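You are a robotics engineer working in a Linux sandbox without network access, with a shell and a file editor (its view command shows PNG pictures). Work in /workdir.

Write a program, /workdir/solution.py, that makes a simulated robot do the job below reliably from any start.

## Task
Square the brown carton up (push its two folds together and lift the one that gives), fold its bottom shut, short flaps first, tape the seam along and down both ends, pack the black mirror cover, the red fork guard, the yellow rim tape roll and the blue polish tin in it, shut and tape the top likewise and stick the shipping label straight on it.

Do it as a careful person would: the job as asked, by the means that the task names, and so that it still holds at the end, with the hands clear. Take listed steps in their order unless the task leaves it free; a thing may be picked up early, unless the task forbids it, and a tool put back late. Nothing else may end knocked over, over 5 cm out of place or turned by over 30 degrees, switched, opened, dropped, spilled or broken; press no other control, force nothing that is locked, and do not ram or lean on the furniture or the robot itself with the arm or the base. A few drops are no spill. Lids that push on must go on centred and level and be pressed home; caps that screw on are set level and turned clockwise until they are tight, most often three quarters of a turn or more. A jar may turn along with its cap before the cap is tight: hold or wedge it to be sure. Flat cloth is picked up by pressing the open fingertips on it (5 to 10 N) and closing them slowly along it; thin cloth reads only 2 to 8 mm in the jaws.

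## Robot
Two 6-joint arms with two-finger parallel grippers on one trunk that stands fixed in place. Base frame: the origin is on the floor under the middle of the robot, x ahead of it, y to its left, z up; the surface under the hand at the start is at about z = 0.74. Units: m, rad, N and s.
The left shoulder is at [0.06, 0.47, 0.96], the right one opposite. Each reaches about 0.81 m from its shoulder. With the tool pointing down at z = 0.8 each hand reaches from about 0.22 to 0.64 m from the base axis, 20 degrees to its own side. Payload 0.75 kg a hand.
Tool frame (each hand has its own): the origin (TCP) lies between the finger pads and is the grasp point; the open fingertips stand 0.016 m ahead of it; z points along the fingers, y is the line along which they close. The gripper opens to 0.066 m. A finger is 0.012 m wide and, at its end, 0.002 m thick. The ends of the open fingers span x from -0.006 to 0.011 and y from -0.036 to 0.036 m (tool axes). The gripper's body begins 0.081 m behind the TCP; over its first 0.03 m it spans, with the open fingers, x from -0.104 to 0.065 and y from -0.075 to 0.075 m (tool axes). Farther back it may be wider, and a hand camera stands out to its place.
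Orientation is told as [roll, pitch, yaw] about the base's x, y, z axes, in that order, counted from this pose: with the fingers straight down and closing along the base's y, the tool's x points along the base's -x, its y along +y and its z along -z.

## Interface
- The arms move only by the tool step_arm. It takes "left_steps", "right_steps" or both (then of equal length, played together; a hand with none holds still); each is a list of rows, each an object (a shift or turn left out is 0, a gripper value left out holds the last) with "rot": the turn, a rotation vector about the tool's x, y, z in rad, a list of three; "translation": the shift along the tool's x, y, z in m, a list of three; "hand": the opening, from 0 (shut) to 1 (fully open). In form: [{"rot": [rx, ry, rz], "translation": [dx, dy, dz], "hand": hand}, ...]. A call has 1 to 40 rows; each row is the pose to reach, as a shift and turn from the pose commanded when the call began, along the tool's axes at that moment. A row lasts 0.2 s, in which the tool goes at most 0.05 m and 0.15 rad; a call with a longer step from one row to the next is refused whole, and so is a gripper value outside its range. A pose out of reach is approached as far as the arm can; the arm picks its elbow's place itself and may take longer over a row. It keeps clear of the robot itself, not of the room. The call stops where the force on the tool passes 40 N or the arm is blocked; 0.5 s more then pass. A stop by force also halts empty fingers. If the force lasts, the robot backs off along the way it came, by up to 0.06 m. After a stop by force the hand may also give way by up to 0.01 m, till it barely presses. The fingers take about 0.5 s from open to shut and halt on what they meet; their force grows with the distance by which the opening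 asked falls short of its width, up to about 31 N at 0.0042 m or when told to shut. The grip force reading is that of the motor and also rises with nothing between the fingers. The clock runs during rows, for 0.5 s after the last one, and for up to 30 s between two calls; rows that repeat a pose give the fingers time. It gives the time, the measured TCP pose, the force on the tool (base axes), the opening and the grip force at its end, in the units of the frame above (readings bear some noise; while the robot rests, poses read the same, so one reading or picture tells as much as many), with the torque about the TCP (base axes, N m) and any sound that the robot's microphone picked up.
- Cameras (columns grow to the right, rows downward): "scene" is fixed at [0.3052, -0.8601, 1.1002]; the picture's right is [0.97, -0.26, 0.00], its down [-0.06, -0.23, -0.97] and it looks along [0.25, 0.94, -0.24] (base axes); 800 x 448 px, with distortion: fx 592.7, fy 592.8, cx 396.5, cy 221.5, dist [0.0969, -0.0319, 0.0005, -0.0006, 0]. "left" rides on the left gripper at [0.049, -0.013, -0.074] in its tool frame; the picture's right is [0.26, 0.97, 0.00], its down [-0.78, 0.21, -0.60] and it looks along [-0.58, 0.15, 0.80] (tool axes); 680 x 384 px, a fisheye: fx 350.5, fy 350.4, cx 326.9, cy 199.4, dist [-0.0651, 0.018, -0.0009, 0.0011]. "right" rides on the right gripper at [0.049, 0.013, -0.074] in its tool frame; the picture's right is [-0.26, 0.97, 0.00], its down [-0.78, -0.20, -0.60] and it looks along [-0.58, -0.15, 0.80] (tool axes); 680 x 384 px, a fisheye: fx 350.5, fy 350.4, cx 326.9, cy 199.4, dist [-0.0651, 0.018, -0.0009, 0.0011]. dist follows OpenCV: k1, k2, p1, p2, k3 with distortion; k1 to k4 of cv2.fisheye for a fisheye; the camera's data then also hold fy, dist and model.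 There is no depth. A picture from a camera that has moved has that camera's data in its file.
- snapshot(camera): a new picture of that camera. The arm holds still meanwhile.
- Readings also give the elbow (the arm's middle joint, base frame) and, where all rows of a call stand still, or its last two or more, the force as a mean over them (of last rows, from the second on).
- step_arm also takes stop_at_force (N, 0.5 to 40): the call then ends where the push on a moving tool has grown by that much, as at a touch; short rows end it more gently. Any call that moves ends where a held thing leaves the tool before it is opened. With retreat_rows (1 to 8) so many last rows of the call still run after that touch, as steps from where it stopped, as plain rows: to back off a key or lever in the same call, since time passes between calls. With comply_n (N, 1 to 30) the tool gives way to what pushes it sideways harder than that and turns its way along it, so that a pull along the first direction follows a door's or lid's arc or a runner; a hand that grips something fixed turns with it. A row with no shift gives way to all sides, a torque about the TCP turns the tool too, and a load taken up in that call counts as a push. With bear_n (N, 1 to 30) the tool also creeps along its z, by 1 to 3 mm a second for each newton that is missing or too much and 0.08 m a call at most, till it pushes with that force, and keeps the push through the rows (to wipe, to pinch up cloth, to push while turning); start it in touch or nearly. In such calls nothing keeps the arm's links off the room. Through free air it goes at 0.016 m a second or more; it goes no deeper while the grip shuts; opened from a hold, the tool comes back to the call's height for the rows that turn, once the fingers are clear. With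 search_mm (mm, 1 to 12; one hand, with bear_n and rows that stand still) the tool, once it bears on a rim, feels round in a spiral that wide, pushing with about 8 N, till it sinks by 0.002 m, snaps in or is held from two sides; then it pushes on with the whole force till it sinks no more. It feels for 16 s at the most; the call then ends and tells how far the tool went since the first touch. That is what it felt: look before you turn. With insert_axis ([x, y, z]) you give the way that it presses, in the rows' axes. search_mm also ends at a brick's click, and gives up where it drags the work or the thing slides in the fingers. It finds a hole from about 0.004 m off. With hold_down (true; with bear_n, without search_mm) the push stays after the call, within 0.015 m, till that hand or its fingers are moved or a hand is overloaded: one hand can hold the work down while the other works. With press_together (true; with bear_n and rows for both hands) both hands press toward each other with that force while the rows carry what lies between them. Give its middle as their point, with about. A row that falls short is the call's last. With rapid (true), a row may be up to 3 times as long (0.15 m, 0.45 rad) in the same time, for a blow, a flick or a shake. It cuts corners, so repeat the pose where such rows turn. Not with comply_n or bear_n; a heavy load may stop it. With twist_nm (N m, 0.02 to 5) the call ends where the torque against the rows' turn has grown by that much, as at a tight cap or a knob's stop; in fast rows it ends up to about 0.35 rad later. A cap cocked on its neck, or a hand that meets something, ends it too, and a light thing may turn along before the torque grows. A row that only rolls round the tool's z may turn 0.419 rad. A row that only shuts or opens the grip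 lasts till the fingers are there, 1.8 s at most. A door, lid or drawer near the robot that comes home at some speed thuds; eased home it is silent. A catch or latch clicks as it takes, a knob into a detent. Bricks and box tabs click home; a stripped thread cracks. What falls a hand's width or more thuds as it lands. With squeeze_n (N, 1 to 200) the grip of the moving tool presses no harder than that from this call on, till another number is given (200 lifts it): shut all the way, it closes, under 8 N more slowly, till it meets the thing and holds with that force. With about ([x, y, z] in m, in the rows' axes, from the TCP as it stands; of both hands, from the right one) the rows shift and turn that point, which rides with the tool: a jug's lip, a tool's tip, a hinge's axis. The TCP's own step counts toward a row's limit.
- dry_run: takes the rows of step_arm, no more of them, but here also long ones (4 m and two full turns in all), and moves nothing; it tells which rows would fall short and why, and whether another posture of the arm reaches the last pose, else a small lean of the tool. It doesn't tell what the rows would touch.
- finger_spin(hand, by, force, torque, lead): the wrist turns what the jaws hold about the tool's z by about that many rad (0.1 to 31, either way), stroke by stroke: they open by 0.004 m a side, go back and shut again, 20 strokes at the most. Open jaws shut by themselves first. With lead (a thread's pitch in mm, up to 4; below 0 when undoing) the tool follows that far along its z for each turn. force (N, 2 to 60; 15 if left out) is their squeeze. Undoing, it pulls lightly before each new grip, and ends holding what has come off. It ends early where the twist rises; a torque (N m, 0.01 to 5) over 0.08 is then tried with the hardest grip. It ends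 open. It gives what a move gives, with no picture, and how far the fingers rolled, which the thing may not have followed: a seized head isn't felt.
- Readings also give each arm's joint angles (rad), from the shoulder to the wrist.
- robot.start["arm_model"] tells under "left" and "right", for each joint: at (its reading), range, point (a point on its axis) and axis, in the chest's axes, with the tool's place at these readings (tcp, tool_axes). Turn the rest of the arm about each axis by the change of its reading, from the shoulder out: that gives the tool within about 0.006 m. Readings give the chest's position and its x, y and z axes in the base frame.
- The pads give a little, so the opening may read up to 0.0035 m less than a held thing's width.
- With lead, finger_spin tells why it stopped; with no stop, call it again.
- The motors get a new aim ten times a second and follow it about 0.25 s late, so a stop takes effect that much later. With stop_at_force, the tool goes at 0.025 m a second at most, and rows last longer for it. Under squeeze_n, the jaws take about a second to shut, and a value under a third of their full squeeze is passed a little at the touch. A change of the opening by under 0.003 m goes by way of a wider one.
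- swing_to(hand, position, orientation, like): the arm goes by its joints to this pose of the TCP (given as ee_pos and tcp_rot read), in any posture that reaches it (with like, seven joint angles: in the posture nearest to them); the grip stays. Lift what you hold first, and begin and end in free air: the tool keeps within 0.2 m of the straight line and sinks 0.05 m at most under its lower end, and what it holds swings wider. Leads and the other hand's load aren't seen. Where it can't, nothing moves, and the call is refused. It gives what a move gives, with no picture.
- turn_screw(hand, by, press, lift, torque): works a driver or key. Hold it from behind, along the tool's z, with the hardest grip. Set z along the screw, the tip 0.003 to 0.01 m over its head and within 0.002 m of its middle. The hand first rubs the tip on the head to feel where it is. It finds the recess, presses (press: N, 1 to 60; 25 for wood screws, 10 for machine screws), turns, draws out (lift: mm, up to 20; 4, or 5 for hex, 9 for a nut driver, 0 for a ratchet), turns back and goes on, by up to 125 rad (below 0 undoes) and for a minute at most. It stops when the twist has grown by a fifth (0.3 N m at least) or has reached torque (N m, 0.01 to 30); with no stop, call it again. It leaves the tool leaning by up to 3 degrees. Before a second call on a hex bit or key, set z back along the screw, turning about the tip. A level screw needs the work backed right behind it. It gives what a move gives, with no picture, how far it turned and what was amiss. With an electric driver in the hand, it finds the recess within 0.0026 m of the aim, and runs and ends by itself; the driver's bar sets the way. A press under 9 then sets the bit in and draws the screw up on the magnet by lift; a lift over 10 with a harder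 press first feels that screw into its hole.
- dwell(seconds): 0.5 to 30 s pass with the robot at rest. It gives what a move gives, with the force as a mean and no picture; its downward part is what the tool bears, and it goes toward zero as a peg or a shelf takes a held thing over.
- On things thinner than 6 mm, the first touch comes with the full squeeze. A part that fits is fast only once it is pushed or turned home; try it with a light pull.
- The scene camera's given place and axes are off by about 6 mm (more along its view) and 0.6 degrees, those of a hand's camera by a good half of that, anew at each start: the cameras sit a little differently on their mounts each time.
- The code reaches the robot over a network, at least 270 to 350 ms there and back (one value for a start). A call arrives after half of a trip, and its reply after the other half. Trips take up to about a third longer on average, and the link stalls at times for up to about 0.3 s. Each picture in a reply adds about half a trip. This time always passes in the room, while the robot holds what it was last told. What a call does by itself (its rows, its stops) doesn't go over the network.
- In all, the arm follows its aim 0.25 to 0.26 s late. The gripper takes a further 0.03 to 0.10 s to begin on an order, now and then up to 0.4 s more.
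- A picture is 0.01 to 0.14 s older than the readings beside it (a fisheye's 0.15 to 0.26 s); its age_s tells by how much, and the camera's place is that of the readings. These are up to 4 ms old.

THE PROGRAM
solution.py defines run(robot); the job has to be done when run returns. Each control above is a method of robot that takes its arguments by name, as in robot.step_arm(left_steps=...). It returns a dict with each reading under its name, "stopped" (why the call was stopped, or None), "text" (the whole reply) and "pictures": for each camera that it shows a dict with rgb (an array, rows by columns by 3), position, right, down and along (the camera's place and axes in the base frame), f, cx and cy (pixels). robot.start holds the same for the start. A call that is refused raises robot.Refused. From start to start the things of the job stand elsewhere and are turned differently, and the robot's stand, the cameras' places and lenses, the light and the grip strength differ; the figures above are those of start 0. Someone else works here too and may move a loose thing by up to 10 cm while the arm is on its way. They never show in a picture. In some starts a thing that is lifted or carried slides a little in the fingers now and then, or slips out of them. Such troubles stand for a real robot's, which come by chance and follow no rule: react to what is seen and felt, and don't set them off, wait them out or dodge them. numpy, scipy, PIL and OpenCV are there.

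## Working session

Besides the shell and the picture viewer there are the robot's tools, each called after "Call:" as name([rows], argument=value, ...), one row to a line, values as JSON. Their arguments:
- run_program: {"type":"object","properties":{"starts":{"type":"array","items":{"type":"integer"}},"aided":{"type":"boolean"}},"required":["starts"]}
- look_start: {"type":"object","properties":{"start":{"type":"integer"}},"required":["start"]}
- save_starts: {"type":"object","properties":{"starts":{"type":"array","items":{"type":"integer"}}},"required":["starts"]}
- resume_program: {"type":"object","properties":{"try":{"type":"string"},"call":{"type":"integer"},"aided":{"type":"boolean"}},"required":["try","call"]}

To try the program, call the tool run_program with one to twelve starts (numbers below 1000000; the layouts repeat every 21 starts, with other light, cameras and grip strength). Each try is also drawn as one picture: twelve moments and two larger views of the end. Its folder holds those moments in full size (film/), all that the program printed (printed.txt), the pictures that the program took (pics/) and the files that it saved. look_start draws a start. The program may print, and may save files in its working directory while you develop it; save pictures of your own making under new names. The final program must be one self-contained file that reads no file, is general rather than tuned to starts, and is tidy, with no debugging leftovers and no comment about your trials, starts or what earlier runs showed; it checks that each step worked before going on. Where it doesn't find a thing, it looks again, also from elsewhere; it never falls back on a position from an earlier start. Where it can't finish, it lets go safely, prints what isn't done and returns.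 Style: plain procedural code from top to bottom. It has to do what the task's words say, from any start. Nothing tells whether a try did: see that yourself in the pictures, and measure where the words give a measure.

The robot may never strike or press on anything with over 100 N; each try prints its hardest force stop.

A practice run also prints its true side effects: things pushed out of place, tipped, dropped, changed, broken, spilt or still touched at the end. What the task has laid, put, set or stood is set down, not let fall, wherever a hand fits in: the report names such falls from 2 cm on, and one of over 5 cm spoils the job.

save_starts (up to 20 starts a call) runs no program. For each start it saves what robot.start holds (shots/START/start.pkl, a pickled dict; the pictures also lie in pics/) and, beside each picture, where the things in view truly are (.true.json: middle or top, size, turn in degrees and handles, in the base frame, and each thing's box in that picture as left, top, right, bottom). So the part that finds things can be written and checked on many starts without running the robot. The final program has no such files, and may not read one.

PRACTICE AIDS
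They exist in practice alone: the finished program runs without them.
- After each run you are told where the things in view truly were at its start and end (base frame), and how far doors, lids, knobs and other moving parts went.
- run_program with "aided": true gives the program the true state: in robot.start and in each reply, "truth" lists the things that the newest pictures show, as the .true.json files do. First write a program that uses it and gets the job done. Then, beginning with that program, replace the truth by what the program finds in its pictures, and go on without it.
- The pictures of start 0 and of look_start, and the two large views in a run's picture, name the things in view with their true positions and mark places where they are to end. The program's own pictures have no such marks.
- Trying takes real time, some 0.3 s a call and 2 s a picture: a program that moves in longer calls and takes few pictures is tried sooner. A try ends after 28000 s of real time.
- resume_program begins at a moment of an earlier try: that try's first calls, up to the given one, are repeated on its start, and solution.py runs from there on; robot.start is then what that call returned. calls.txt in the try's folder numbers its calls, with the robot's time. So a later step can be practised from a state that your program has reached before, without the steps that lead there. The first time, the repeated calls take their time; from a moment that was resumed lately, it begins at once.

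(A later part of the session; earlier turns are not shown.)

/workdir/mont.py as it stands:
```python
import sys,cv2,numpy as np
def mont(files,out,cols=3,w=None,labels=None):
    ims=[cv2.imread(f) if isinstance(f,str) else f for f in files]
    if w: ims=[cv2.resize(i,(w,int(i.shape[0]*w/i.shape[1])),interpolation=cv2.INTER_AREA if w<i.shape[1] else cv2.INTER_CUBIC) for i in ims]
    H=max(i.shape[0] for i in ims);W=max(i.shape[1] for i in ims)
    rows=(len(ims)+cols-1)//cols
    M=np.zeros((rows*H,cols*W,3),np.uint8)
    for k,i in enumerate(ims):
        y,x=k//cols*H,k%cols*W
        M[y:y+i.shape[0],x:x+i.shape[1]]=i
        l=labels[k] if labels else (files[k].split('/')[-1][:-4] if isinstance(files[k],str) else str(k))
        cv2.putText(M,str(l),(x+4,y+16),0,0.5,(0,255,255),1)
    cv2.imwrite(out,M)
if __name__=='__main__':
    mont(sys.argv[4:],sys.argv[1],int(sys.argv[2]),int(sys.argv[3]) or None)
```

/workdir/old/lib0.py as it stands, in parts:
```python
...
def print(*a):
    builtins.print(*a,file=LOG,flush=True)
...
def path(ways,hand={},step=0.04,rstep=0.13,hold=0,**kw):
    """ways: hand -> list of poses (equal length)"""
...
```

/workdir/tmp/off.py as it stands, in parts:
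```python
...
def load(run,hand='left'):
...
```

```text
truly, at the start (base frame, m): brown carton middle [0.359, 0.102, 0.742], turned -61.0 degrees; black mirror cover middle [0.424, 0.331, 0.755], turned 56.0 degrees; brown carton inside top [0.32, 0.08, 0.818], turned -61.0 degrees; red fork guard middle [0.428, 0.484, 0.753], turned 35.0 degrees; yellow rim tape roll middle [0.587, 0.147, 0.75], turned -64.0 degrees; blue polish tin middle [0.561, 0.501, 0.754], turned 130.0 degrees; shipping label middle [0.655, -0.244, 0.815], turned -125.0 degrees; brown carton front bottom flap middle [0.281, 0.058, 0.742], turned to 0.0 degrees (shut 90.0, open 0.0); brown carton left bottom flap middle [0.27, 0.086, 0.748], turned to 0.0 degrees (shut 90.0, open 0.0); brown carton back bottom flap middle [0.354, -0.073, 0.751], turned to 0.0 degrees (shut 90.0, open 0.0); brown carton left wall middle [0.344, 0.128, 0.748], turned to 2.0 degrees (shut 90.0, open 0.0); brown carton right bottom flap middle [0.372, -0.097, 0.744], turned to -0.0 degrees (shut 90.0, open 0.0); brown carton back wall middle [0.432, -0.029, 0.751], turned to 178.0 degrees (shut 90.0, open 0.0); brown carton right wall middle [0.446, -0.056, 0.744], turned to 2.0 degrees (shut 90.0, open 0.0); brown carton left top flap middle [0.418, 0.169, 0.748], turned to 0.0 degrees (shut 90.0, open 0.0); brown carton front top flap middle [0.436, 0.145, 0.742], turned to 0.0 degrees (shut 90.0, open 0.0)
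truly, at the end (base frame, m): brown carton middle [0.393, 0.055, 0.792], turned -26.0 degrees; shipping label middle [0.346, -0.044, 0.845], turned -117.0 degrees; red tape gun middle [0.422, -0.347, 0.769], turned -1.0 degrees; red tail lens middle [0.283, -0.665, 0.752], turned -90.0 degrees; red tail lamp middle [0.441, -0.654, 0.76], turned -90.0 degrees; red lamp lead middle [0.374, -0.708, 0.761]; brown carton back wall middle [0.33, -0.085, 0.792], turned to 91.6 degrees (shut 90.0, open 0.0); brown carton back top flap middle [0.347, -0.05, 0.843], turned to 90.2 degrees (shut 90.0, open 0.0); lead board middle [0.467, -0.692, 0.749], turned -90.0 degrees; orange indicator lens middle [0.283, -0.765, 0.754], turned -90.0 degrees; brown carton right top flap middle [0.423, -0.045, 0.839], turned to 90.2 degrees (shut 90.0, open 0.0); brown carton left top flap middle [0.3, 0.016, 0.839], turned to 90.0 degrees (shut 90.0, open 0.0)
truly, parts that move: brown carton front bottom flap turns from 90 (shut) to 0 (open) degrees: 0 at the start, -69.3 to 90.3 on the way, 90 at the end; brown carton left bottom flap turns from 90 (shut) to 0 (open) degrees: 0 at the start, 0 to 149 on the way, 89.7 at the end; brown carton back bottom flap turns from 90 (shut) to 0 (open) degrees: 0 at the start, -68.7 to 90.3 on the way, 90 at the end; brown carton left wall turns from 90 (shut) to 0 (open) degrees: 2 at the start, 2 to 135 on the way, 88.4 at the end; brown carton right bottom flap turns from 90 (shut) to 0 (open) degrees: -0 at the start, -0 to 141.7 on the way, 89.7 at the end; brown carton back wall turns from 90 (shut) to 0 (open) degrees: 178 at the start, 45 to 178 on the way, 91.6 at the end; brown carton right wall turns from 90 (shut) to 0 (open) degrees: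 2 at the start, 2 to 135 on the way, 88.4 at the end; brown carton left top flap turns from 90 (shut) to 0 (open) degrees: 0 at the start, 0 to 140.7 on the way, 90 at the end

start 414: the program ran to its end; ended at 1052 s after 419 calls; force stops 0; side effects: none; picture: runs/093_start414/film.png
truly, at the start (base frame, m): brown carton middle [0.314, 0.119, 0.742], turned -87.0 degrees; black mirror cover middle [0.27, 0.301, 0.755], turned -19.0 degrees; brown carton inside top [0.269, 0.116, 0.818], turned -87.0 degrees; red fork guard middle [0.35, 0.463, 0.753], turned 74.0 degrees; yellow rim tape roll middle [0.454, 0.338, 0.75], turned -158.0 degrees; blue polish tin middle [0.539, 0.148, 0.754], turned 147.0 degrees; shipping label middle [0.551, -0.213, 0.815], turned -97.0 degrees; brown carton back wall middle [0.323, -0.031, 0.751], turned to 178.0 degrees (shut 90.0, open 0.0); brown carton back bottom flap middle [0.234, -0.036, 0.751], turned to 0.0 degrees (shut 90.0, open 0.0); brown carton back top flap middle [0.412, -0.026, 0.751], turned to 0.0 degrees (shut 90.0, open 0.0); brown carton front bottom flap middle [0.225, 0.113, 0.742], turned to 0.0 degrees (shut 90.0, open 0.0); brown carton left wall middle [0.312, 0.149, 0.748], turned to 2.0 degrees (shut 90.0, open 0.0); brown carton left bottom flap middle [0.227, 0.143, 0.748], turned to 0.0 degrees (shut 90.0, open 0.0); brown carton front top flap middle [0.402, 0.124, 0.742], turned to 0.0 degrees (shut 90.0, open 0.0); brown carton left top flap middle [0.397, 0.154, 0.748], turned to 0.0 degrees (shut 90.0, open 0.0); red tape gun middle [0.353, -0.34, 0.769], turned 13.0 degrees
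truly, at the end (base frame, m): brown carton middle [0.384, 0.046, 0.792], turned -21.0 degrees; shipping label middle [0.34, -0.055, 0.845], turned -112.0 degrees; red tape gun middle [0.348, -0.342, 0.769], turned 13.0 degrees; red tail lamp middle [0.391, -0.654, 0.76], turned -90.0 degrees; red tail lens middle [0.233, -0.665, 0.752], turned -90.0 degrees; red lamp lead middle [0.325, -0.708, 0.761]; brown carton back wall middle [0.33, -0.098, 0.792], turned to 91.1 degrees (shut 90.0, open 0.0); brown carton back top flap middle [0.344, -0.062, 0.843], turned to 90.3 degrees (shut 90.0, open 0.0); lead board middle [0.417, -0.692, 0.749], turned -90.0 degrees; green indicator lamp middle [0.521, -0.654, 0.76], turned -90.0 degrees; green lamp lead middle [0.454, -0.708, 0.761]; label feeder middle [0.578, -0.215, 0.777], turned -98.0 degrees; brown carton right top flap middle [0.421, -0.051, 0.839], turned to 90.2 degrees (shut 90.0, open 0.0); red plug middle [0.391, -0.759, 0.764], turned -90.0 degrees
truly, parts that move: brown carton back wall turns from 90 (shut) to 0 (open) degrees: 178 at the start, 45 to 178 on the way, 91.1 at the end; brown carton back bottom flap turns from 90 (shut) to 0 (open) degrees: 0 at the start, -68.5 to 90.3 on the way, 90 at the end; brown carton back top flap turns from 90 (shut) to 0 (open) degrees: 0 at the start, -68.5 to 90.3 on the way, 90.3 at the end; brown carton front bottom flap turns from 90 (shut) to 0 (open) degrees: 0 at the start, -68.4 to 90.3 on the way, 90 at the end; brown carton left wall turns from 90 (shut) to 0 (open) degrees: 2 at the start, 2 to 135 on the way, 88.9 at the end; brown carton left bottom flap turns from 90 (shut) to 0 (open) degrees: 0 at the start, 0 to 149.1 on the way, 89.7 at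 the end; brown carton front top flap turns from 90 (shut) to 0 (open) degrees: 0 at the start, -69.3 to 90.3 on the way, 90.3 at the end; brown carton left top flap turns from 90 (shut) to 0 (open) degrees: 0 at the start, 0 to 139.7 on the way, 90 at the end

start 415: the program ran to its end; ended at 1055 s after 429 calls; force stops 0; side effects: none; picture: runs/093_start415/film.png
truly, at the start (base frame, m): brown carton middle [0.353, 0.094, 0.742], turned -95.0 degrees; black mirror cover middle [0.299, 0.36, 0.755], turned -97.0 degrees; brown carton inside top [0.308, 0.098, 0.818], turned -95.0 degrees; red fork guard middle [0.464, 0.446, 0.753], turned -76.0 degrees; yellow rim tape roll middle [0.558, 0.063, 0.75], turned -164.0 degrees; blue polish tin middle [0.559, 0.338, 0.754], turned -55.0 degrees; shipping label middle [0.598, -0.277, 0.815], turned -96.0 degrees; brown carton back wall middle [0.339, -0.056, 0.751], turned to 178.0 degrees (shut 90.0, open 0.0); brown carton back top flap middle [0.427, -0.064, 0.751], turned to 0.0 degrees (shut 90.0, open 0.0); brown carton back bottom flap middle [0.25, -0.047, 0.751], turned to 0.0 degrees (shut 90.0, open 0.0); brown carton right top flap middle [0.421, -0.093, 0.744], turned to -0.0 degrees (shut 90.0, open 0.0); brown carton left wall middle [0.355, 0.124, 0.748], turned to 2.0 degrees (shut 90.0, open 0.0); brown carton front top flap middle [0.441, 0.086, 0.742], turned to 0.0 degrees (shut 90.0, open 0.0); brown carton front bottom flap middle [0.264, 0.102, 0.742], turned to 0.0 degrees (shut 90.0, open 0.0); brown carton left top flap middle [0.44, 0.116, 0.748], turned to 0.0 degrees (shut 90.0, open 0.0); brown carton left bottom flap middle [0.271, 0.132, 0.748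], turned to 0.0 degrees (shut 90.0, open 0.0)
truly, at the end (base frame, m): brown carton middle [0.385, 0.025, 0.792], turned -22.0 degrees; shipping label middle [0.342, -0.076, 0.845], turned -113.0 degrees; red tape gun middle [0.402, -0.296, 0.769], turned 14.0 degrees; red tail lens middle [0.283, -0.665, 0.752], turned -90.0 degrees; red tail lamp middle [0.441, -0.654, 0.76], turned -90.0 degrees; brown carton back wall middle [0.33, -0.119, 0.792], turned to 91.5 degrees (shut 90.0, open 0.0); brown carton back top flap middle [0.344, -0.084, 0.843], turned to 90.3 degrees (shut 90.0, open 0.0); red lamp lead middle [0.374, -0.708, 0.761]; brown carton right top flap middle [0.42, -0.074, 0.839], turned to 90.0 degrees (shut 90.0, open 0.0); lead board middle [0.467, -0.692, 0.749], turned -90.0 degrees; orange indicator lens middle [0.283, -0.765, 0.754], turned -90.0 degrees; brown carton right wall middle [0.456, -0.088, 0.792], turned to 88.5 degrees (shut 90.0, open 0.0)
truly, parts that move: brown carton back wall turns from 90 (shut) to 0 (open) degrees: 178 at the start, 45 to 178 on the way, 91.5 at the end; brown carton back top flap turns from 90 (shut) to 0 (open) degrees: 0 at the start, -68.8 to 90.3 on the way, 90.3 at the end; brown carton back bottom flap turns from 90 (shut) to 0 (open) degrees: 0 at the start, -68.4 to 90.3 on the way, 90 at the end; brown carton right top flap turns from 90 (shut) to 0 (open) degrees: -0 at the start, -0 to 148.5 on the way, 90 at the end; brown carton left wall turns from 90 (shut) to 0 (open) degrees: 2 at the start, 2 to 135 on the way, 88.5 at the end; brown carton front top flap turns from 90 (shut) to 0 (open) degrees: 0 at the start, -69 to 90.3 on the way, 90.3 at the end; brown carton front bottom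 flap turns from 90 (shut) to 0 (open) degrees: 0 at the start, -69.1 to 90.3 on the way, 90 at the end; brown carton left top flap turns from 90 (shut) to 0 (open) degrees: 0 at the start, 0 to 139.5 on the way, 90 at the end

start 417: the program ran to its end; ended at 1066 s after 429 calls; force stops 0; side effects: none; picture: runs/093_start417/film.png
truly, at the start (base frame, m): brown carton middle [0.399, 0.101, 0.742], turned -116.0 degrees; black mirror cover middle [0.441, 0.306, 0.755], turned -25.0 degrees; brown carton inside top [0.359, 0.12, 0.818], turned -116.0 degrees; red fork guard middle [0.445, 0.477, 0.753], turned 87.0 degrees; yellow rim tape roll middle [0.654, 0.161, 0.75], turned -158.0 degrees; blue polish tin middle [0.608, 0.375, 0.754], turned 42.0 degrees; shipping label middle [0.677, -0.23, 0.815], turned -101.0 degrees; brown carton back wall middle [0.334, -0.034, 0.751], turned to 178.0 degrees (shut 90.0, open 0.0); brown carton right wall middle [0.32, -0.061, 0.744], turned to 2.0 degrees (shut 90.0, open 0.0); brown carton back top flap middle [0.414, -0.073, 0.751], turned to 0.0 degrees (shut 90.0, open 0.0); brown carton right top flap middle [0.397, -0.098, 0.744], turned to -0.0 degrees (shut 90.0, open 0.0); brown carton back bottom flap middle [0.254, 0.005, 0.751], turned to 0.0 degrees (shut 90.0, open 0.0); brown carton right bottom flap middle [0.244, -0.024, 0.744], turned to -0.0 degrees (shut 90.0, open 0.0); brown carton front top flap middle [0.479, 0.062, 0.742], turned to 0.0 degrees (shut 90.0, open 0.0); brown carton left wall middle [0.412, 0.128, 0.748], turned to 2.0 degrees (shut 90.0, open 0.0); brown carton left top flap middle [0.489, 0.091, 0.748], turned to 0.0 degrees (shut 90.0,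 open 0.0)
truly, at the end (base frame, m): brown carton middle [0.384, 0.036, 0.792], turned -23.0 degrees; shipping label middle [0.34, -0.063, 0.845], turned -113.0 degrees; red tape gun middle [0.42, -0.297, 0.769], turned 0.0 degrees; red tail lens middle [0.283, -0.665, 0.752], turned -90.0 degrees; red lamp lead middle [0.375, -0.708, 0.761]; brown carton back wall middle [0.329, -0.108, 0.792], turned to 91.7 degrees (shut 90.0, open 0.0); brown carton back top flap middle [0.344, -0.072, 0.843], turned to 90.3 degrees (shut 90.0, open 0.0); lead board middle [0.467, -0.692, 0.749], turned -90.0 degrees; brown carton right top flap middle [0.42, -0.063, 0.839], turned to 90.3 degrees (shut 90.0, open 0.0); orange indicator lens middle [0.283, -0.765, 0.754], turned -90.0 degrees; green lamp lead middle [0.504, -0.708, 0.761]
truly, parts that move: brown carton back wall turns from 90 (shut) to 0 (open) degrees: 178 at the start, 47.1 to 178 on the way, 91.7 at the end; brown carton right wall turns from 90 (shut) to 0 (open) degrees: 2 at the start, 2 to 132.9 on the way, 88.3 at the end; brown carton back top flap turns from 90 (shut) to 0 (open) degrees: 0 at the start, -68.2 to 90.3 on the way, 90.3 at the end; brown carton right top flap turns from 90 (shut) to 0 (open) degrees: -0 at the start, -0 to 149.2 on the way, 90.3 at the end; brown carton back bottom flap turns from 90 (shut) to 0 (open) degrees: 0 at the start, -68.6 to 90.3 on the way, 90 at the end; brown carton right bottom flap turns from 90 (shut) to 0 (open) degrees: -0 at the start, -0 to 142.2 on the way, 89.7 at the end; brown carton front top flap turns from 90 (shut) to 0 (open) degrees: 0 at the start, -69.1 to 90.3 on the way, 90.3 at the end; brown carton left wall turns from 90 (shut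) to 0 (open) degrees: 2 at the start, 2 to 132.9 on the way, 88.3 at the end

start 418: the program ran to its end; ended at 1109 s after 467 calls; force stops 0; side effects: none; picture: runs/093_start418/film.png
truly, at the start (base frame, m): brown carton middle [0.451, 0.124, 0.742], turned -84.0 degrees; black mirror cover middle [0.316, 0.342, 0.755], turned 67.0 degrees; brown carton inside top [0.407, 0.119, 0.818], turned -84.0 degrees; red fork guard middle [0.595, 0.296, 0.753], turned -69.0 degrees; yellow rim tape roll middle [0.542, 0.499, 0.75], turned 106.0 degrees; blue polish tin middle [0.452, 0.396, 0.754], turned -129.0 degrees; shipping label middle [0.672, -0.184, 0.815], turned -108.0 degrees; brown carton back bottom flap middle [0.378, -0.034, 0.751], turned to 0.0 degrees (shut 90.0, open 0.0); brown carton right bottom flap middle [0.386, -0.064, 0.744], turned to -0.0 degrees (shut 90.0, open 0.0); brown carton front bottom flap middle [0.363, 0.115, 0.742], turned to 0.0 degrees (shut 90.0, open 0.0); brown carton left bottom flap middle [0.363, 0.145, 0.748], turned to 0.0 degrees (shut 90.0, open 0.0); brown carton back wall middle [0.467, -0.025, 0.751], turned to 178.0 degrees (shut 90.0, open 0.0); brown carton left wall middle [0.448, 0.154, 0.748], turned to 2.0 degrees (shut 90.0, open 0.0); red tape gun middle [0.426, -0.22, 0.769], turned 10.0 degrees; brown carton left top flap middle [0.532, 0.163, 0.748], turned to 0.0 degrees (shut 90.0, open 0.0); brown carton back top flap middle [0.555, -0.016, 0.751], turned to 0.0 degrees (shut 90.0, open 0.0)
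truly, at the end (base frame, m): brown carton middle [0.401, 0.054, 0.792], turned -26.0 degrees; shipping label middle [0.351, -0.042, 0.845], turned -116.0 degrees; red tail lens middle [0.283, -0.615, 0.752], turned -90.0 degrees; red tail lamp middle [0.441, -0.604, 0.76], turned -90.0 degrees; red tape gun middle [0.419, -0.222, 0.769], turned 10.0 degrees; red lamp lead middle [0.374, -0.658, 0.761]; lead board middle [0.467, -0.642, 0.749], turned -90.0 degrees; orange indicator lens middle [0.283, -0.715, 0.754], turned -90.0 degrees; brown carton back wall middle [0.334, -0.084, 0.792], turned to 91.0 degrees (shut 90.0, open 0.0); green lamp lead middle [0.504, -0.658, 0.761]; red plug middle [0.441, -0.709, 0.764], turned -90.0 degrees; brown carton back top flap middle [0.351, -0.05, 0.843], turned to 90.2 degrees (shut 90.0, open 0.0); green indicator lamp middle [0.571, -0.604, 0.76], turned -90.0 degrees; brown carton left top flap middle [0.306, 0.016, 0.839], turned to 89.9 degrees (shut 90.0, open 0.0); brown carton right top flap middle [0.429, -0.046, 0.839], turned to 90.0 degrees (shut 90.0, open 0.0); brown carton front top flap middle [0.384, 0.02, 0.843], turned to 90.3 degrees (shut 90.0, open 0.0)
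truly, parts that move: brown carton back bottom flap turns from 90 (shut) to 0 (open) degrees: 0 at the start, -68.2 to 90.3 on the way, 90 at the end; brown carton right bottom flap turns from 90 (shut) to 0 (open) degrees: -0 at the start, -0 to 141.5 on the way, 89.7 at the end; brown carton front bottom flap turns from 90 (shut) to 0 (open) degrees: 0 at the start, -68.8 to 90.3 on the way, 90 at the end; brown carton left bottom flap turns from 90 (shut) to 0 (open) degrees: 0 at the start, 0 to 145.2 on the way, 89.7 at the end; brown carton back wall turns from 90 (shut) to 0 (open) degrees: 178 at the start, 45 to 178 on the way, 91 at the end; brown carton left wall turns from 90 (shut) to 0 (open) degrees: 2 at the start, 2 to 135 on the way, 89 at the end; brown carton left top flap turns from 90 (shut) to 0 (open) degrees: 0 at the start, 0 to 139.2 on the way, 89.9 at the end; brown carton back top flap turns from 90 (shut) to 0 (open) degrees: 0 at the start, -68.6 to 90.2 on the way, 90.2 at the end

start 419: the program ran to its end; ended at 1038 s after 428 calls; force stops 0; side effects: none; picture: runs/093_start419/film.png
truly, at the start (base frame, m): brown carton middle [0.412, 0.068, 0.742], turned -74.0 degrees; black mirror cover middle [0.336, 0.321, 0.755], turned -146.0 degrees; brown carton inside top [0.369, 0.056, 0.818], turned -74.0 degrees; red fork guard middle [0.284, 0.429, 0.753], turned 18.0 degrees; yellow rim tape roll middle [0.48, 0.331, 0.75], turned -144.0 degrees; blue polish tin middle [0.471, 0.444, 0.754], turned -120.0 degrees; shipping label middle [0.556, -0.264, 0.815], turned -75.0 degrees; brown carton left bottom flap middle [0.322, 0.074, 0.748], turned to 0.0 degrees (shut 90.0, open 0.0); brown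 carton front bottom flap middle [0.326, 0.044, 0.742], turned to 0.0 degrees (shut 90.0, open 0.0); brown carton back bottom flap middle [0.367, -0.101, 0.751], turned to 0.0 degrees (shut 90.0, open 0.0); brown carton left wall middle [0.404, 0.097, 0.748], turned to 2.0 degrees (shut 90.0, open 0.0); brown carton right bottom flap middle [0.379, -0.128, 0.744], turned to -0.0 degrees (shut 90.0, open 0.0); brown carton back wall middle [0.453, -0.076, 0.751], turned to 178.0 degrees (shut 90.0, open 0.0); brown carton right wall middle [0.461, -0.105, 0.744], turned to 2.0 degrees (shut 90.0, open 0.0); brown carton left top flap middle [0.485, 0.12, 0.748], turned to 0.0 degrees (shut 90.0, open 0.0); brown carton front top flap middle [0.497, 0.092, 0.742], turned to 0.0 degrees (shut 90.0, open 0.0)
truly, at the end (base frame, m): brown carton middle [0.377, 0.045, 0.792], turned -20.0 degrees; shipping label middle [0.339, -0.054, 0.845], turned -111.0 degrees; red tape gun middle [0.357, -0.262, 0.769], turned -7.0 degrees; red tail lamp middle [0.391, -0.654, 0.76], turned -90.0 degrees; red tail lens middle [0.233, -0.665, 0.752], turned -90.0 degrees; brown carton back wall middle [0.328, -0.101, 0.792], turned to 91.4 degrees (shut 90.0, open 0.0); red lamp lead middle [0.325, -0.708, 0.761]; brown carton back top flap middle [0.341, -0.065, 0.843], turned to 90.3 degrees (shut 90.0, open 0.0); lead board middle [0.417, -0.692, 0.749], turned -90.0 degrees; label feeder middle [0.582, -0.257, 0.777], turned -76.0 degrees; green indicator lamp middle [0.521, -0.654, 0.76], turned -90.0 degrees; green lamp lead middle [0.454, -0.708, 0.761]; brown carton right top flap middle [0.417, -0.052, 0.839], turned to 90.0 degrees (shut 90.0, open 0.0); red plug middle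 [0.391, -0.759, 0.764], turned -90.0 degrees
truly, parts that move: brown carton left bottom flap turns from 90 (shut) to 0 (open) degrees: 0 at the start, 0 to 148.1 on the way, 89.7 at the end; brown carton front bottom flap turns from 90 (shut) to 0 (open) degrees: 0 at the start, -69.7 to 90.3 on the way, 90 at the end; brown carton back bottom flap turns from 90 (shut) to 0 (open) degrees: 0 at the start, -68.6 to 90.3 on the way, 90 at the end; brown carton left wall turns from 90 (shut) to 0 (open) degrees: 2 at the start, 2 to 134.6 on the way, 88.6 at the end; brown carton right bottom flap turns from 90 (shut) to 0 (open) degrees: -0 at the start, -0 to 139.9 on the way, 89.7 at the end; brown carton back wall turns from 90 (shut) to 0 (open) degrees: 178 at the start, 45.4 to 178 on the way, 91.4 at the end; brown carton right wall turns from 90 (shut) to 0 (open) degrees: 2 at the start, 2 to 134.6 on the way, 88.6 at the end; brown carton left top flap turns from 90 (shut) to 0 (open) degrees: 0 at the start, 0 to 139.8 on the way, 90 at the end
```

```bash
cd /workdir && cp solution.py old/final_093.py && cp -r src old/src_093 && cat runs/093_*/printed.txt; cat > tmp/chk.py <<'E'
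import sys,glob,json,cv2,numpy as np
sys.path.insert(0,'/workdir')
from mont import mont
def pics(run):
    out=[]
    for f in sorted(glob.glob(f'{run}/pics/*.png')):
        if '/000_' in f: continue
        d=json.load(open(f.replace('.png','.json'))); out.append((f,np.array(d['position']),np.array(d['along'])))
    return out
def ends(P):
    # the pairs of close looks at the carton's two ends
    r=[]
    for a,b in zip(P,P[1:]):
        if 'left' in a[0] and 'right' in b[0] and b[1][0]>0.47 and b[2][0]<-0.2 and b[1][2]<1.13: r.append((a[0],b[0]))
    return r
runs=sorted(glob.glob(f'runs/{sys.argv[1]}_start*'))
for part in range(0,len(runs),6):
    ims=[];lab=[]
    for run in runs[part:part+6]:
        P=pics(run); E=ends(P); print(run,[(a[-12:-9],b[-13:-10]) for a,b in E],len(P))
        fs=[*E[0],*E[-1]] if E else []
        for f in fs:
            ims.append(cv2.imread(f)[10:384,110:560]); lab.append(run[-3:]+' '+f.split('/')[-1][:-4])
    mont(ims,f'tmp/tape{part//6}.png',4,380,lab)
E
python3 tmp/chk.py 093
```

```text
runs/093_start400 [('237', '240'), ('435', '438')] 75
runs/093_start401 [('239', '242'), ('425', '428')] 73
runs/093_start402 [('240', '243'), ('447', '450')] 76
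runs/093_start403 [('236', '239'), ('423', '426')] 73
runs/093_start404 [('242', '245'), ('433', '436')] 72
runs/093_start406 [('242', '245'), ('427', '430')] 71
runs/093_start413 [('239', '242'), ('447', '450')] 77
runs/093_start414 [('239', '242'), ('425', '428')] 71
runs/093_start415 [('242', '245'), ('431', '434')] 73
runs/093_start417 [('240', '243'), ('429', '432')] 73
runs/093_start418 [('239', '242'), ('449', '452')] 83
runs/093_start419 [('241', '244'), ('430', '433')] 72
```

View /workdir/tmp/tape0.png

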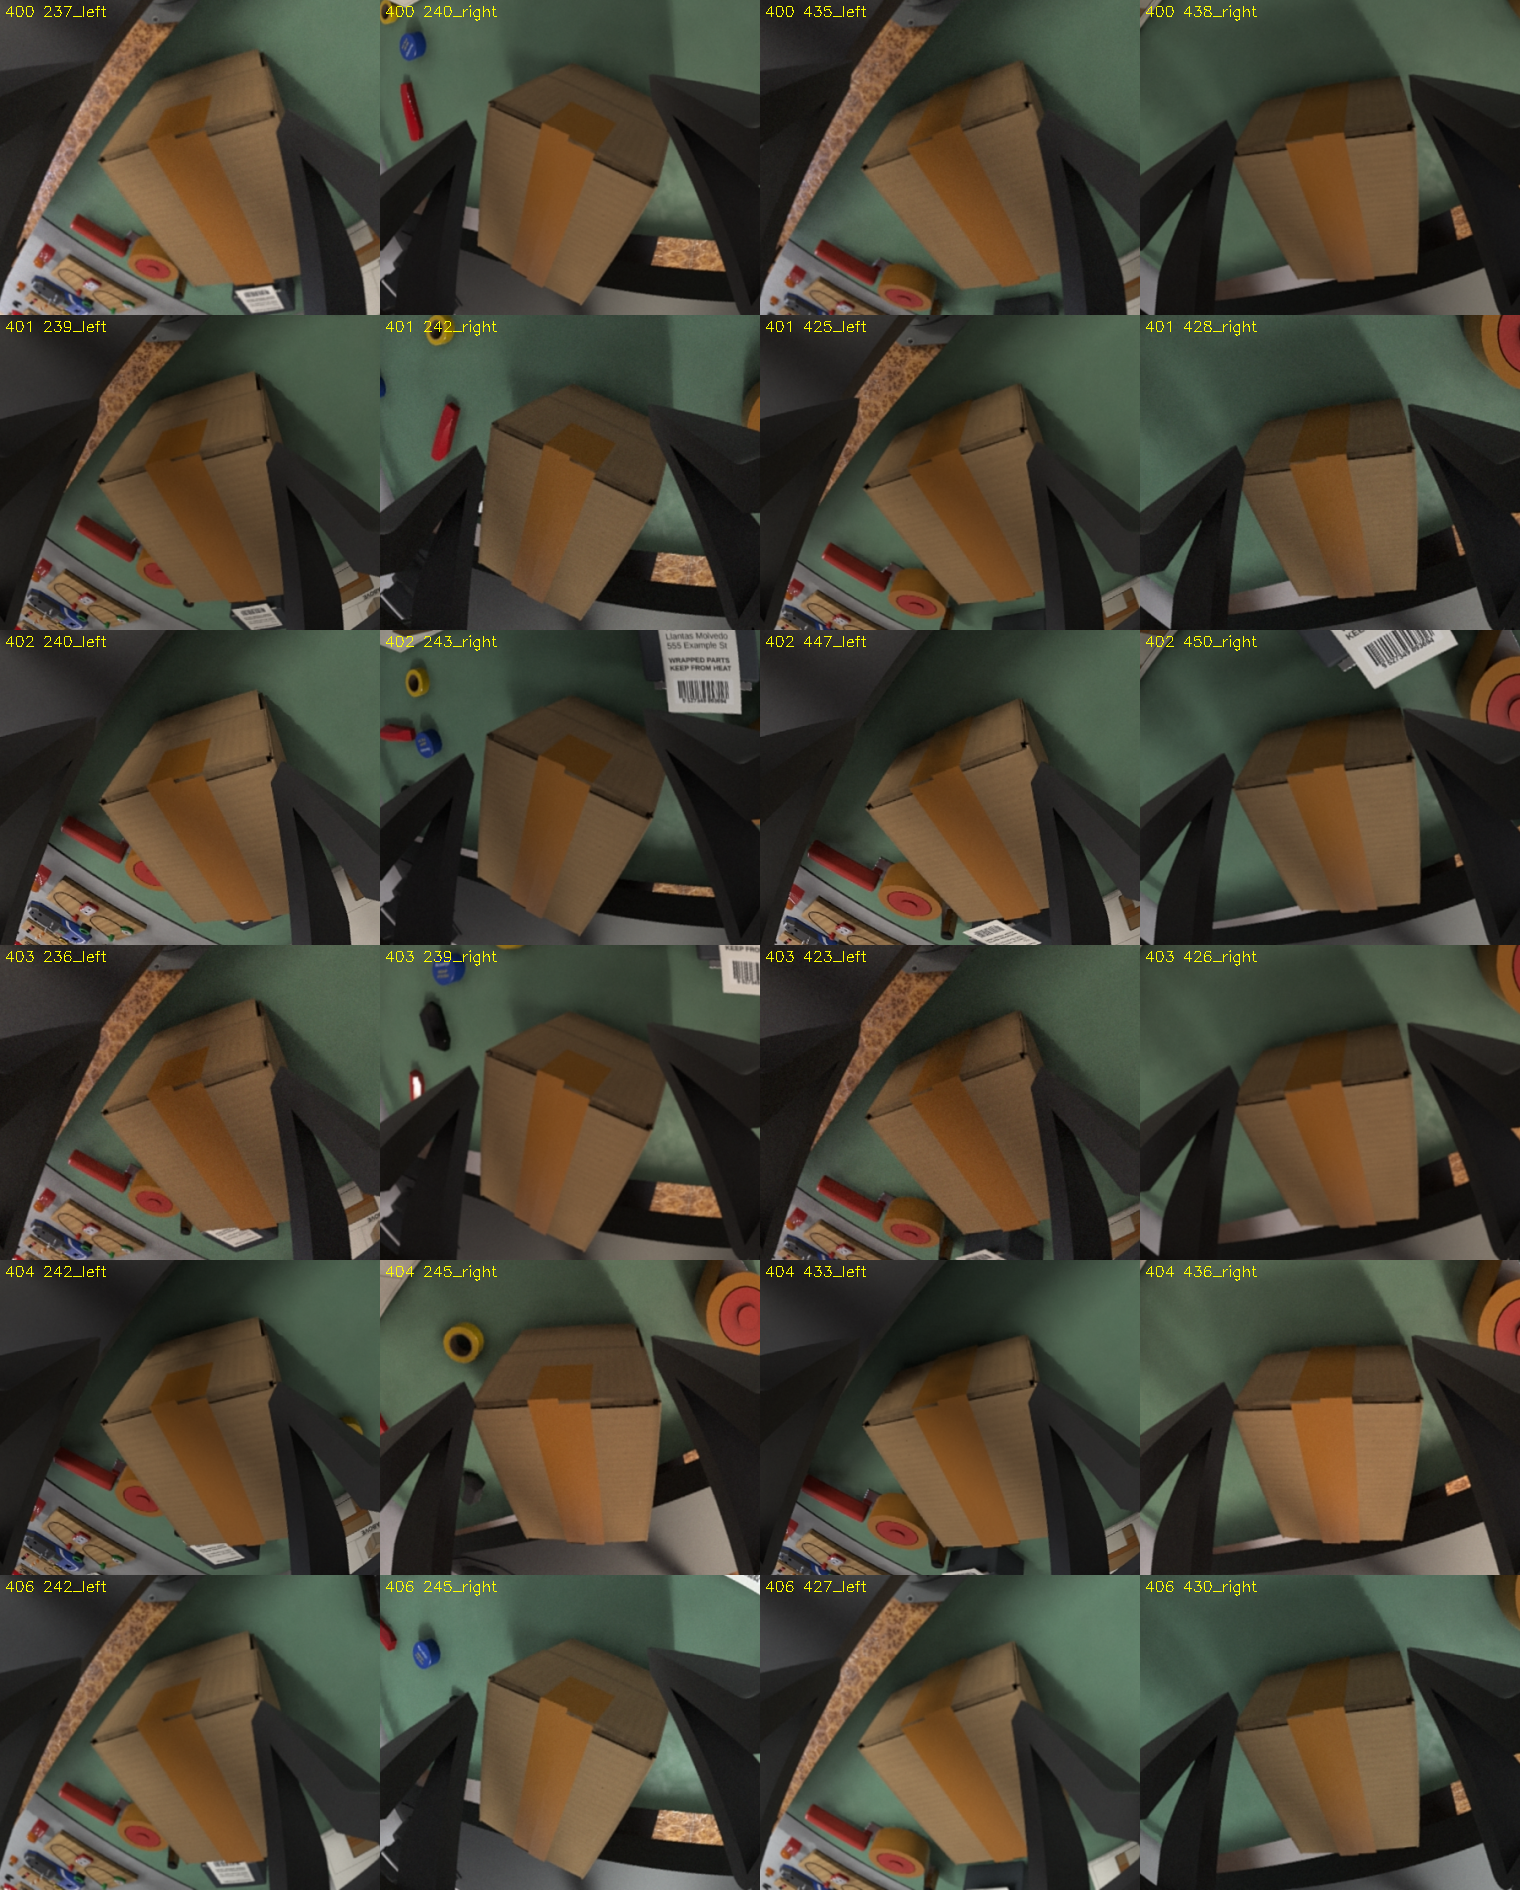

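View /workdir/tmp/tape1.png

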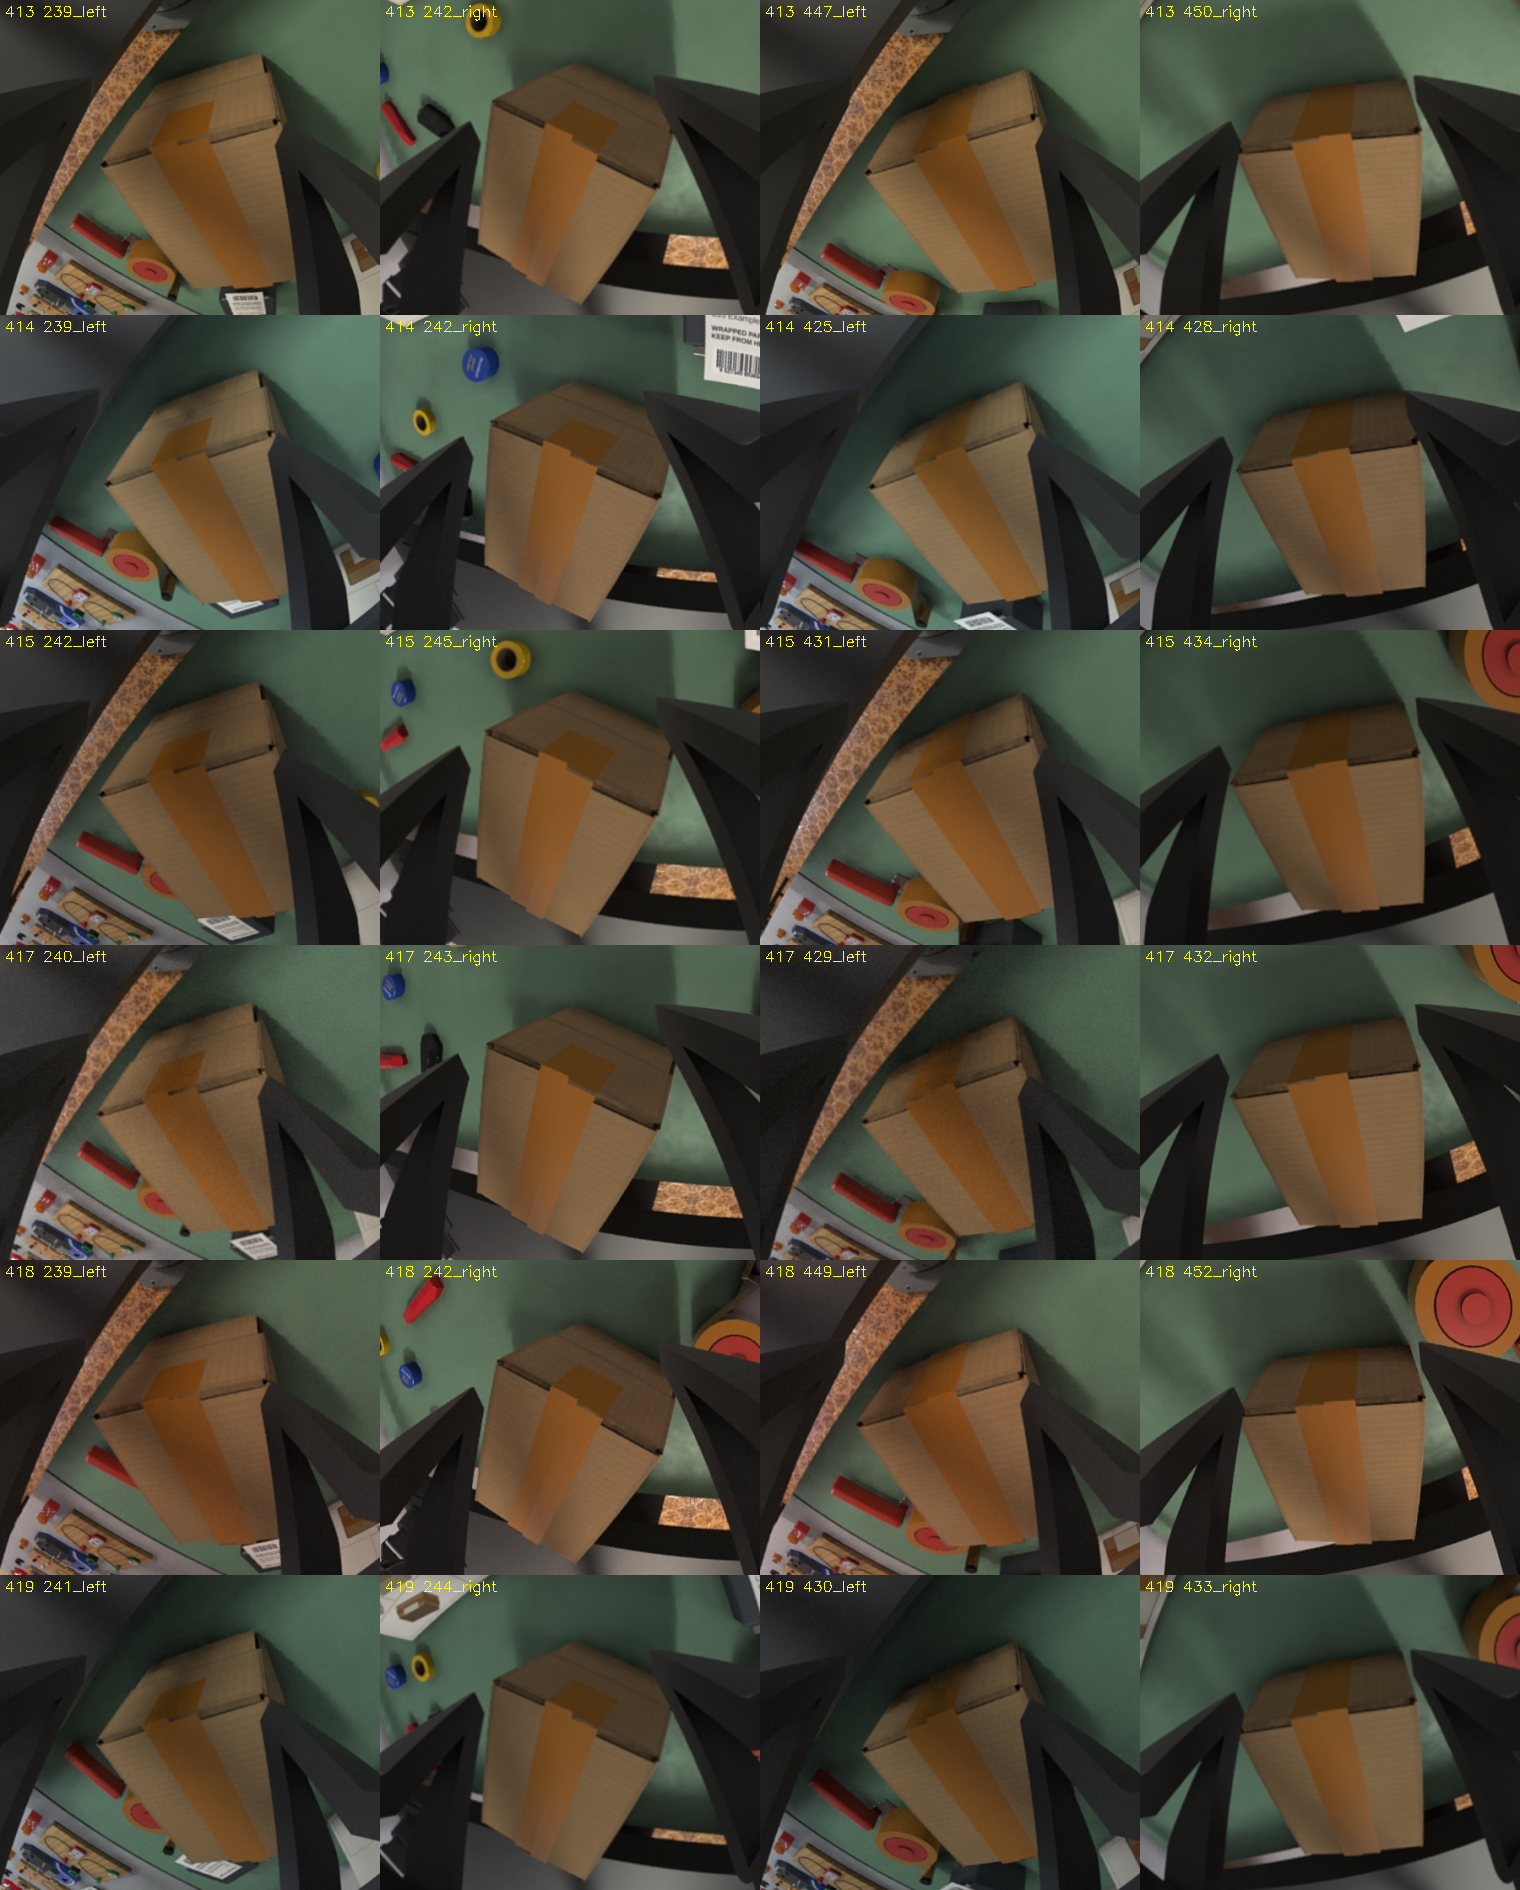

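```bash
cd /workdir && cat > tmp/chk2.py <<'E'
import sys,glob,json,cv2,numpy as np
sys.path.insert(0,'/workdir')
from mont import mont
def pics(run):
    out=[]
    for f in sorted(glob.glob(f'{run}/pics/*.png')):
        if '/000_' in f: continue
        d=json.load(open(f.replace('.png','.json'))); out.append((f,np.array(d['position']),np.array(d['along'])))
    return out
runs=sorted(glob.glob(f'runs/{sys.argv[1]}_start*'))
ims=[];lab=[];ims2=[];lab2=[]
for run in runs:
    P=pics(run); s=''.join('l' if 'left' in p[0] else 'r' for p in P)
    i=s.index('llllllll',20); j=s.index('r',i)
    print(run[-3:],s[16:],j-1-i)
    for f in (P[j-1][0],P[j][0]):
        im=cv2.imread(f)[60:300,190:480]; im=(255*(im/255.)**0.6).astype(np.uint8); ims.append(im); lab.append(run[-3:]+' '+f.split('/')[-1][:-4])
    ims2.append(cv2.imread(P[-1][0])[40:384,110:560]); lab2.append(run[-3:])
mont(ims,'tmp/goods.png',6,310,lab); mont(ims2,'tmp/label.png',4,400,lab2)
E
python3 tmp/chk2.py 093
```

```text
400 lrlrlrlrlrlrlrlrrrlllrlrlrlrllllllllllllrlrlrrrlllrlrrrrrll 11
401 lrlrlrlrlrlrlrlrrrrlllrlrlrlrlllllllllrlrlrrrlllrlrrrrrll 8
402 lrlrlrlrlrlrlrlrrrrlllrlrlrlrllllllllllllllrlrlrrrlllrlrrrll 13
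403 lrlrlrlrlrlrlrlrrrlllrlrlrlrlllllllllrlrlrrrlllrlrrrrrrll 8
404 lrlrlrlrlrlrlrlrrrrlllrlrlrlrlllllllllrlrlrrrlllrlrrrrll 8
406 lrlrlrlrlrlrlrlrrrrlllrlrlrlrlllllllllrlrlrrrlllrlrrrll 8
413 lrlrlrlrlrlrlrlrrrlllrlrlrlrllllllllllllllrlrlrrrlllrlrrrrrll 13
414 lrlrlrlrlrlrlrlrrrrlllrlrlrlrlllllllllrlrlrrrlllrlrrrll 8
415 lrlrlrlrlrlrlrlrrrrlllrlrlrlrllllllllllrlrlrrrlllrlrrrrll 9
417 lrlrlrlrlrlrlrlrrrrlllrlrlrlrlllllllllrlrlrrrlllrlrrrrrll 8
418 lrlrlrlrlrlrlrlrrrlllrlrlrlrllllllllllllllrlrlrrrlllrlrrrrrrrrrrrll 13
419 lrlrlrlrlrlrlrlrrrrlllrlrlrlrlllllllllrlrlrrrlllrlrrrrll 8
```

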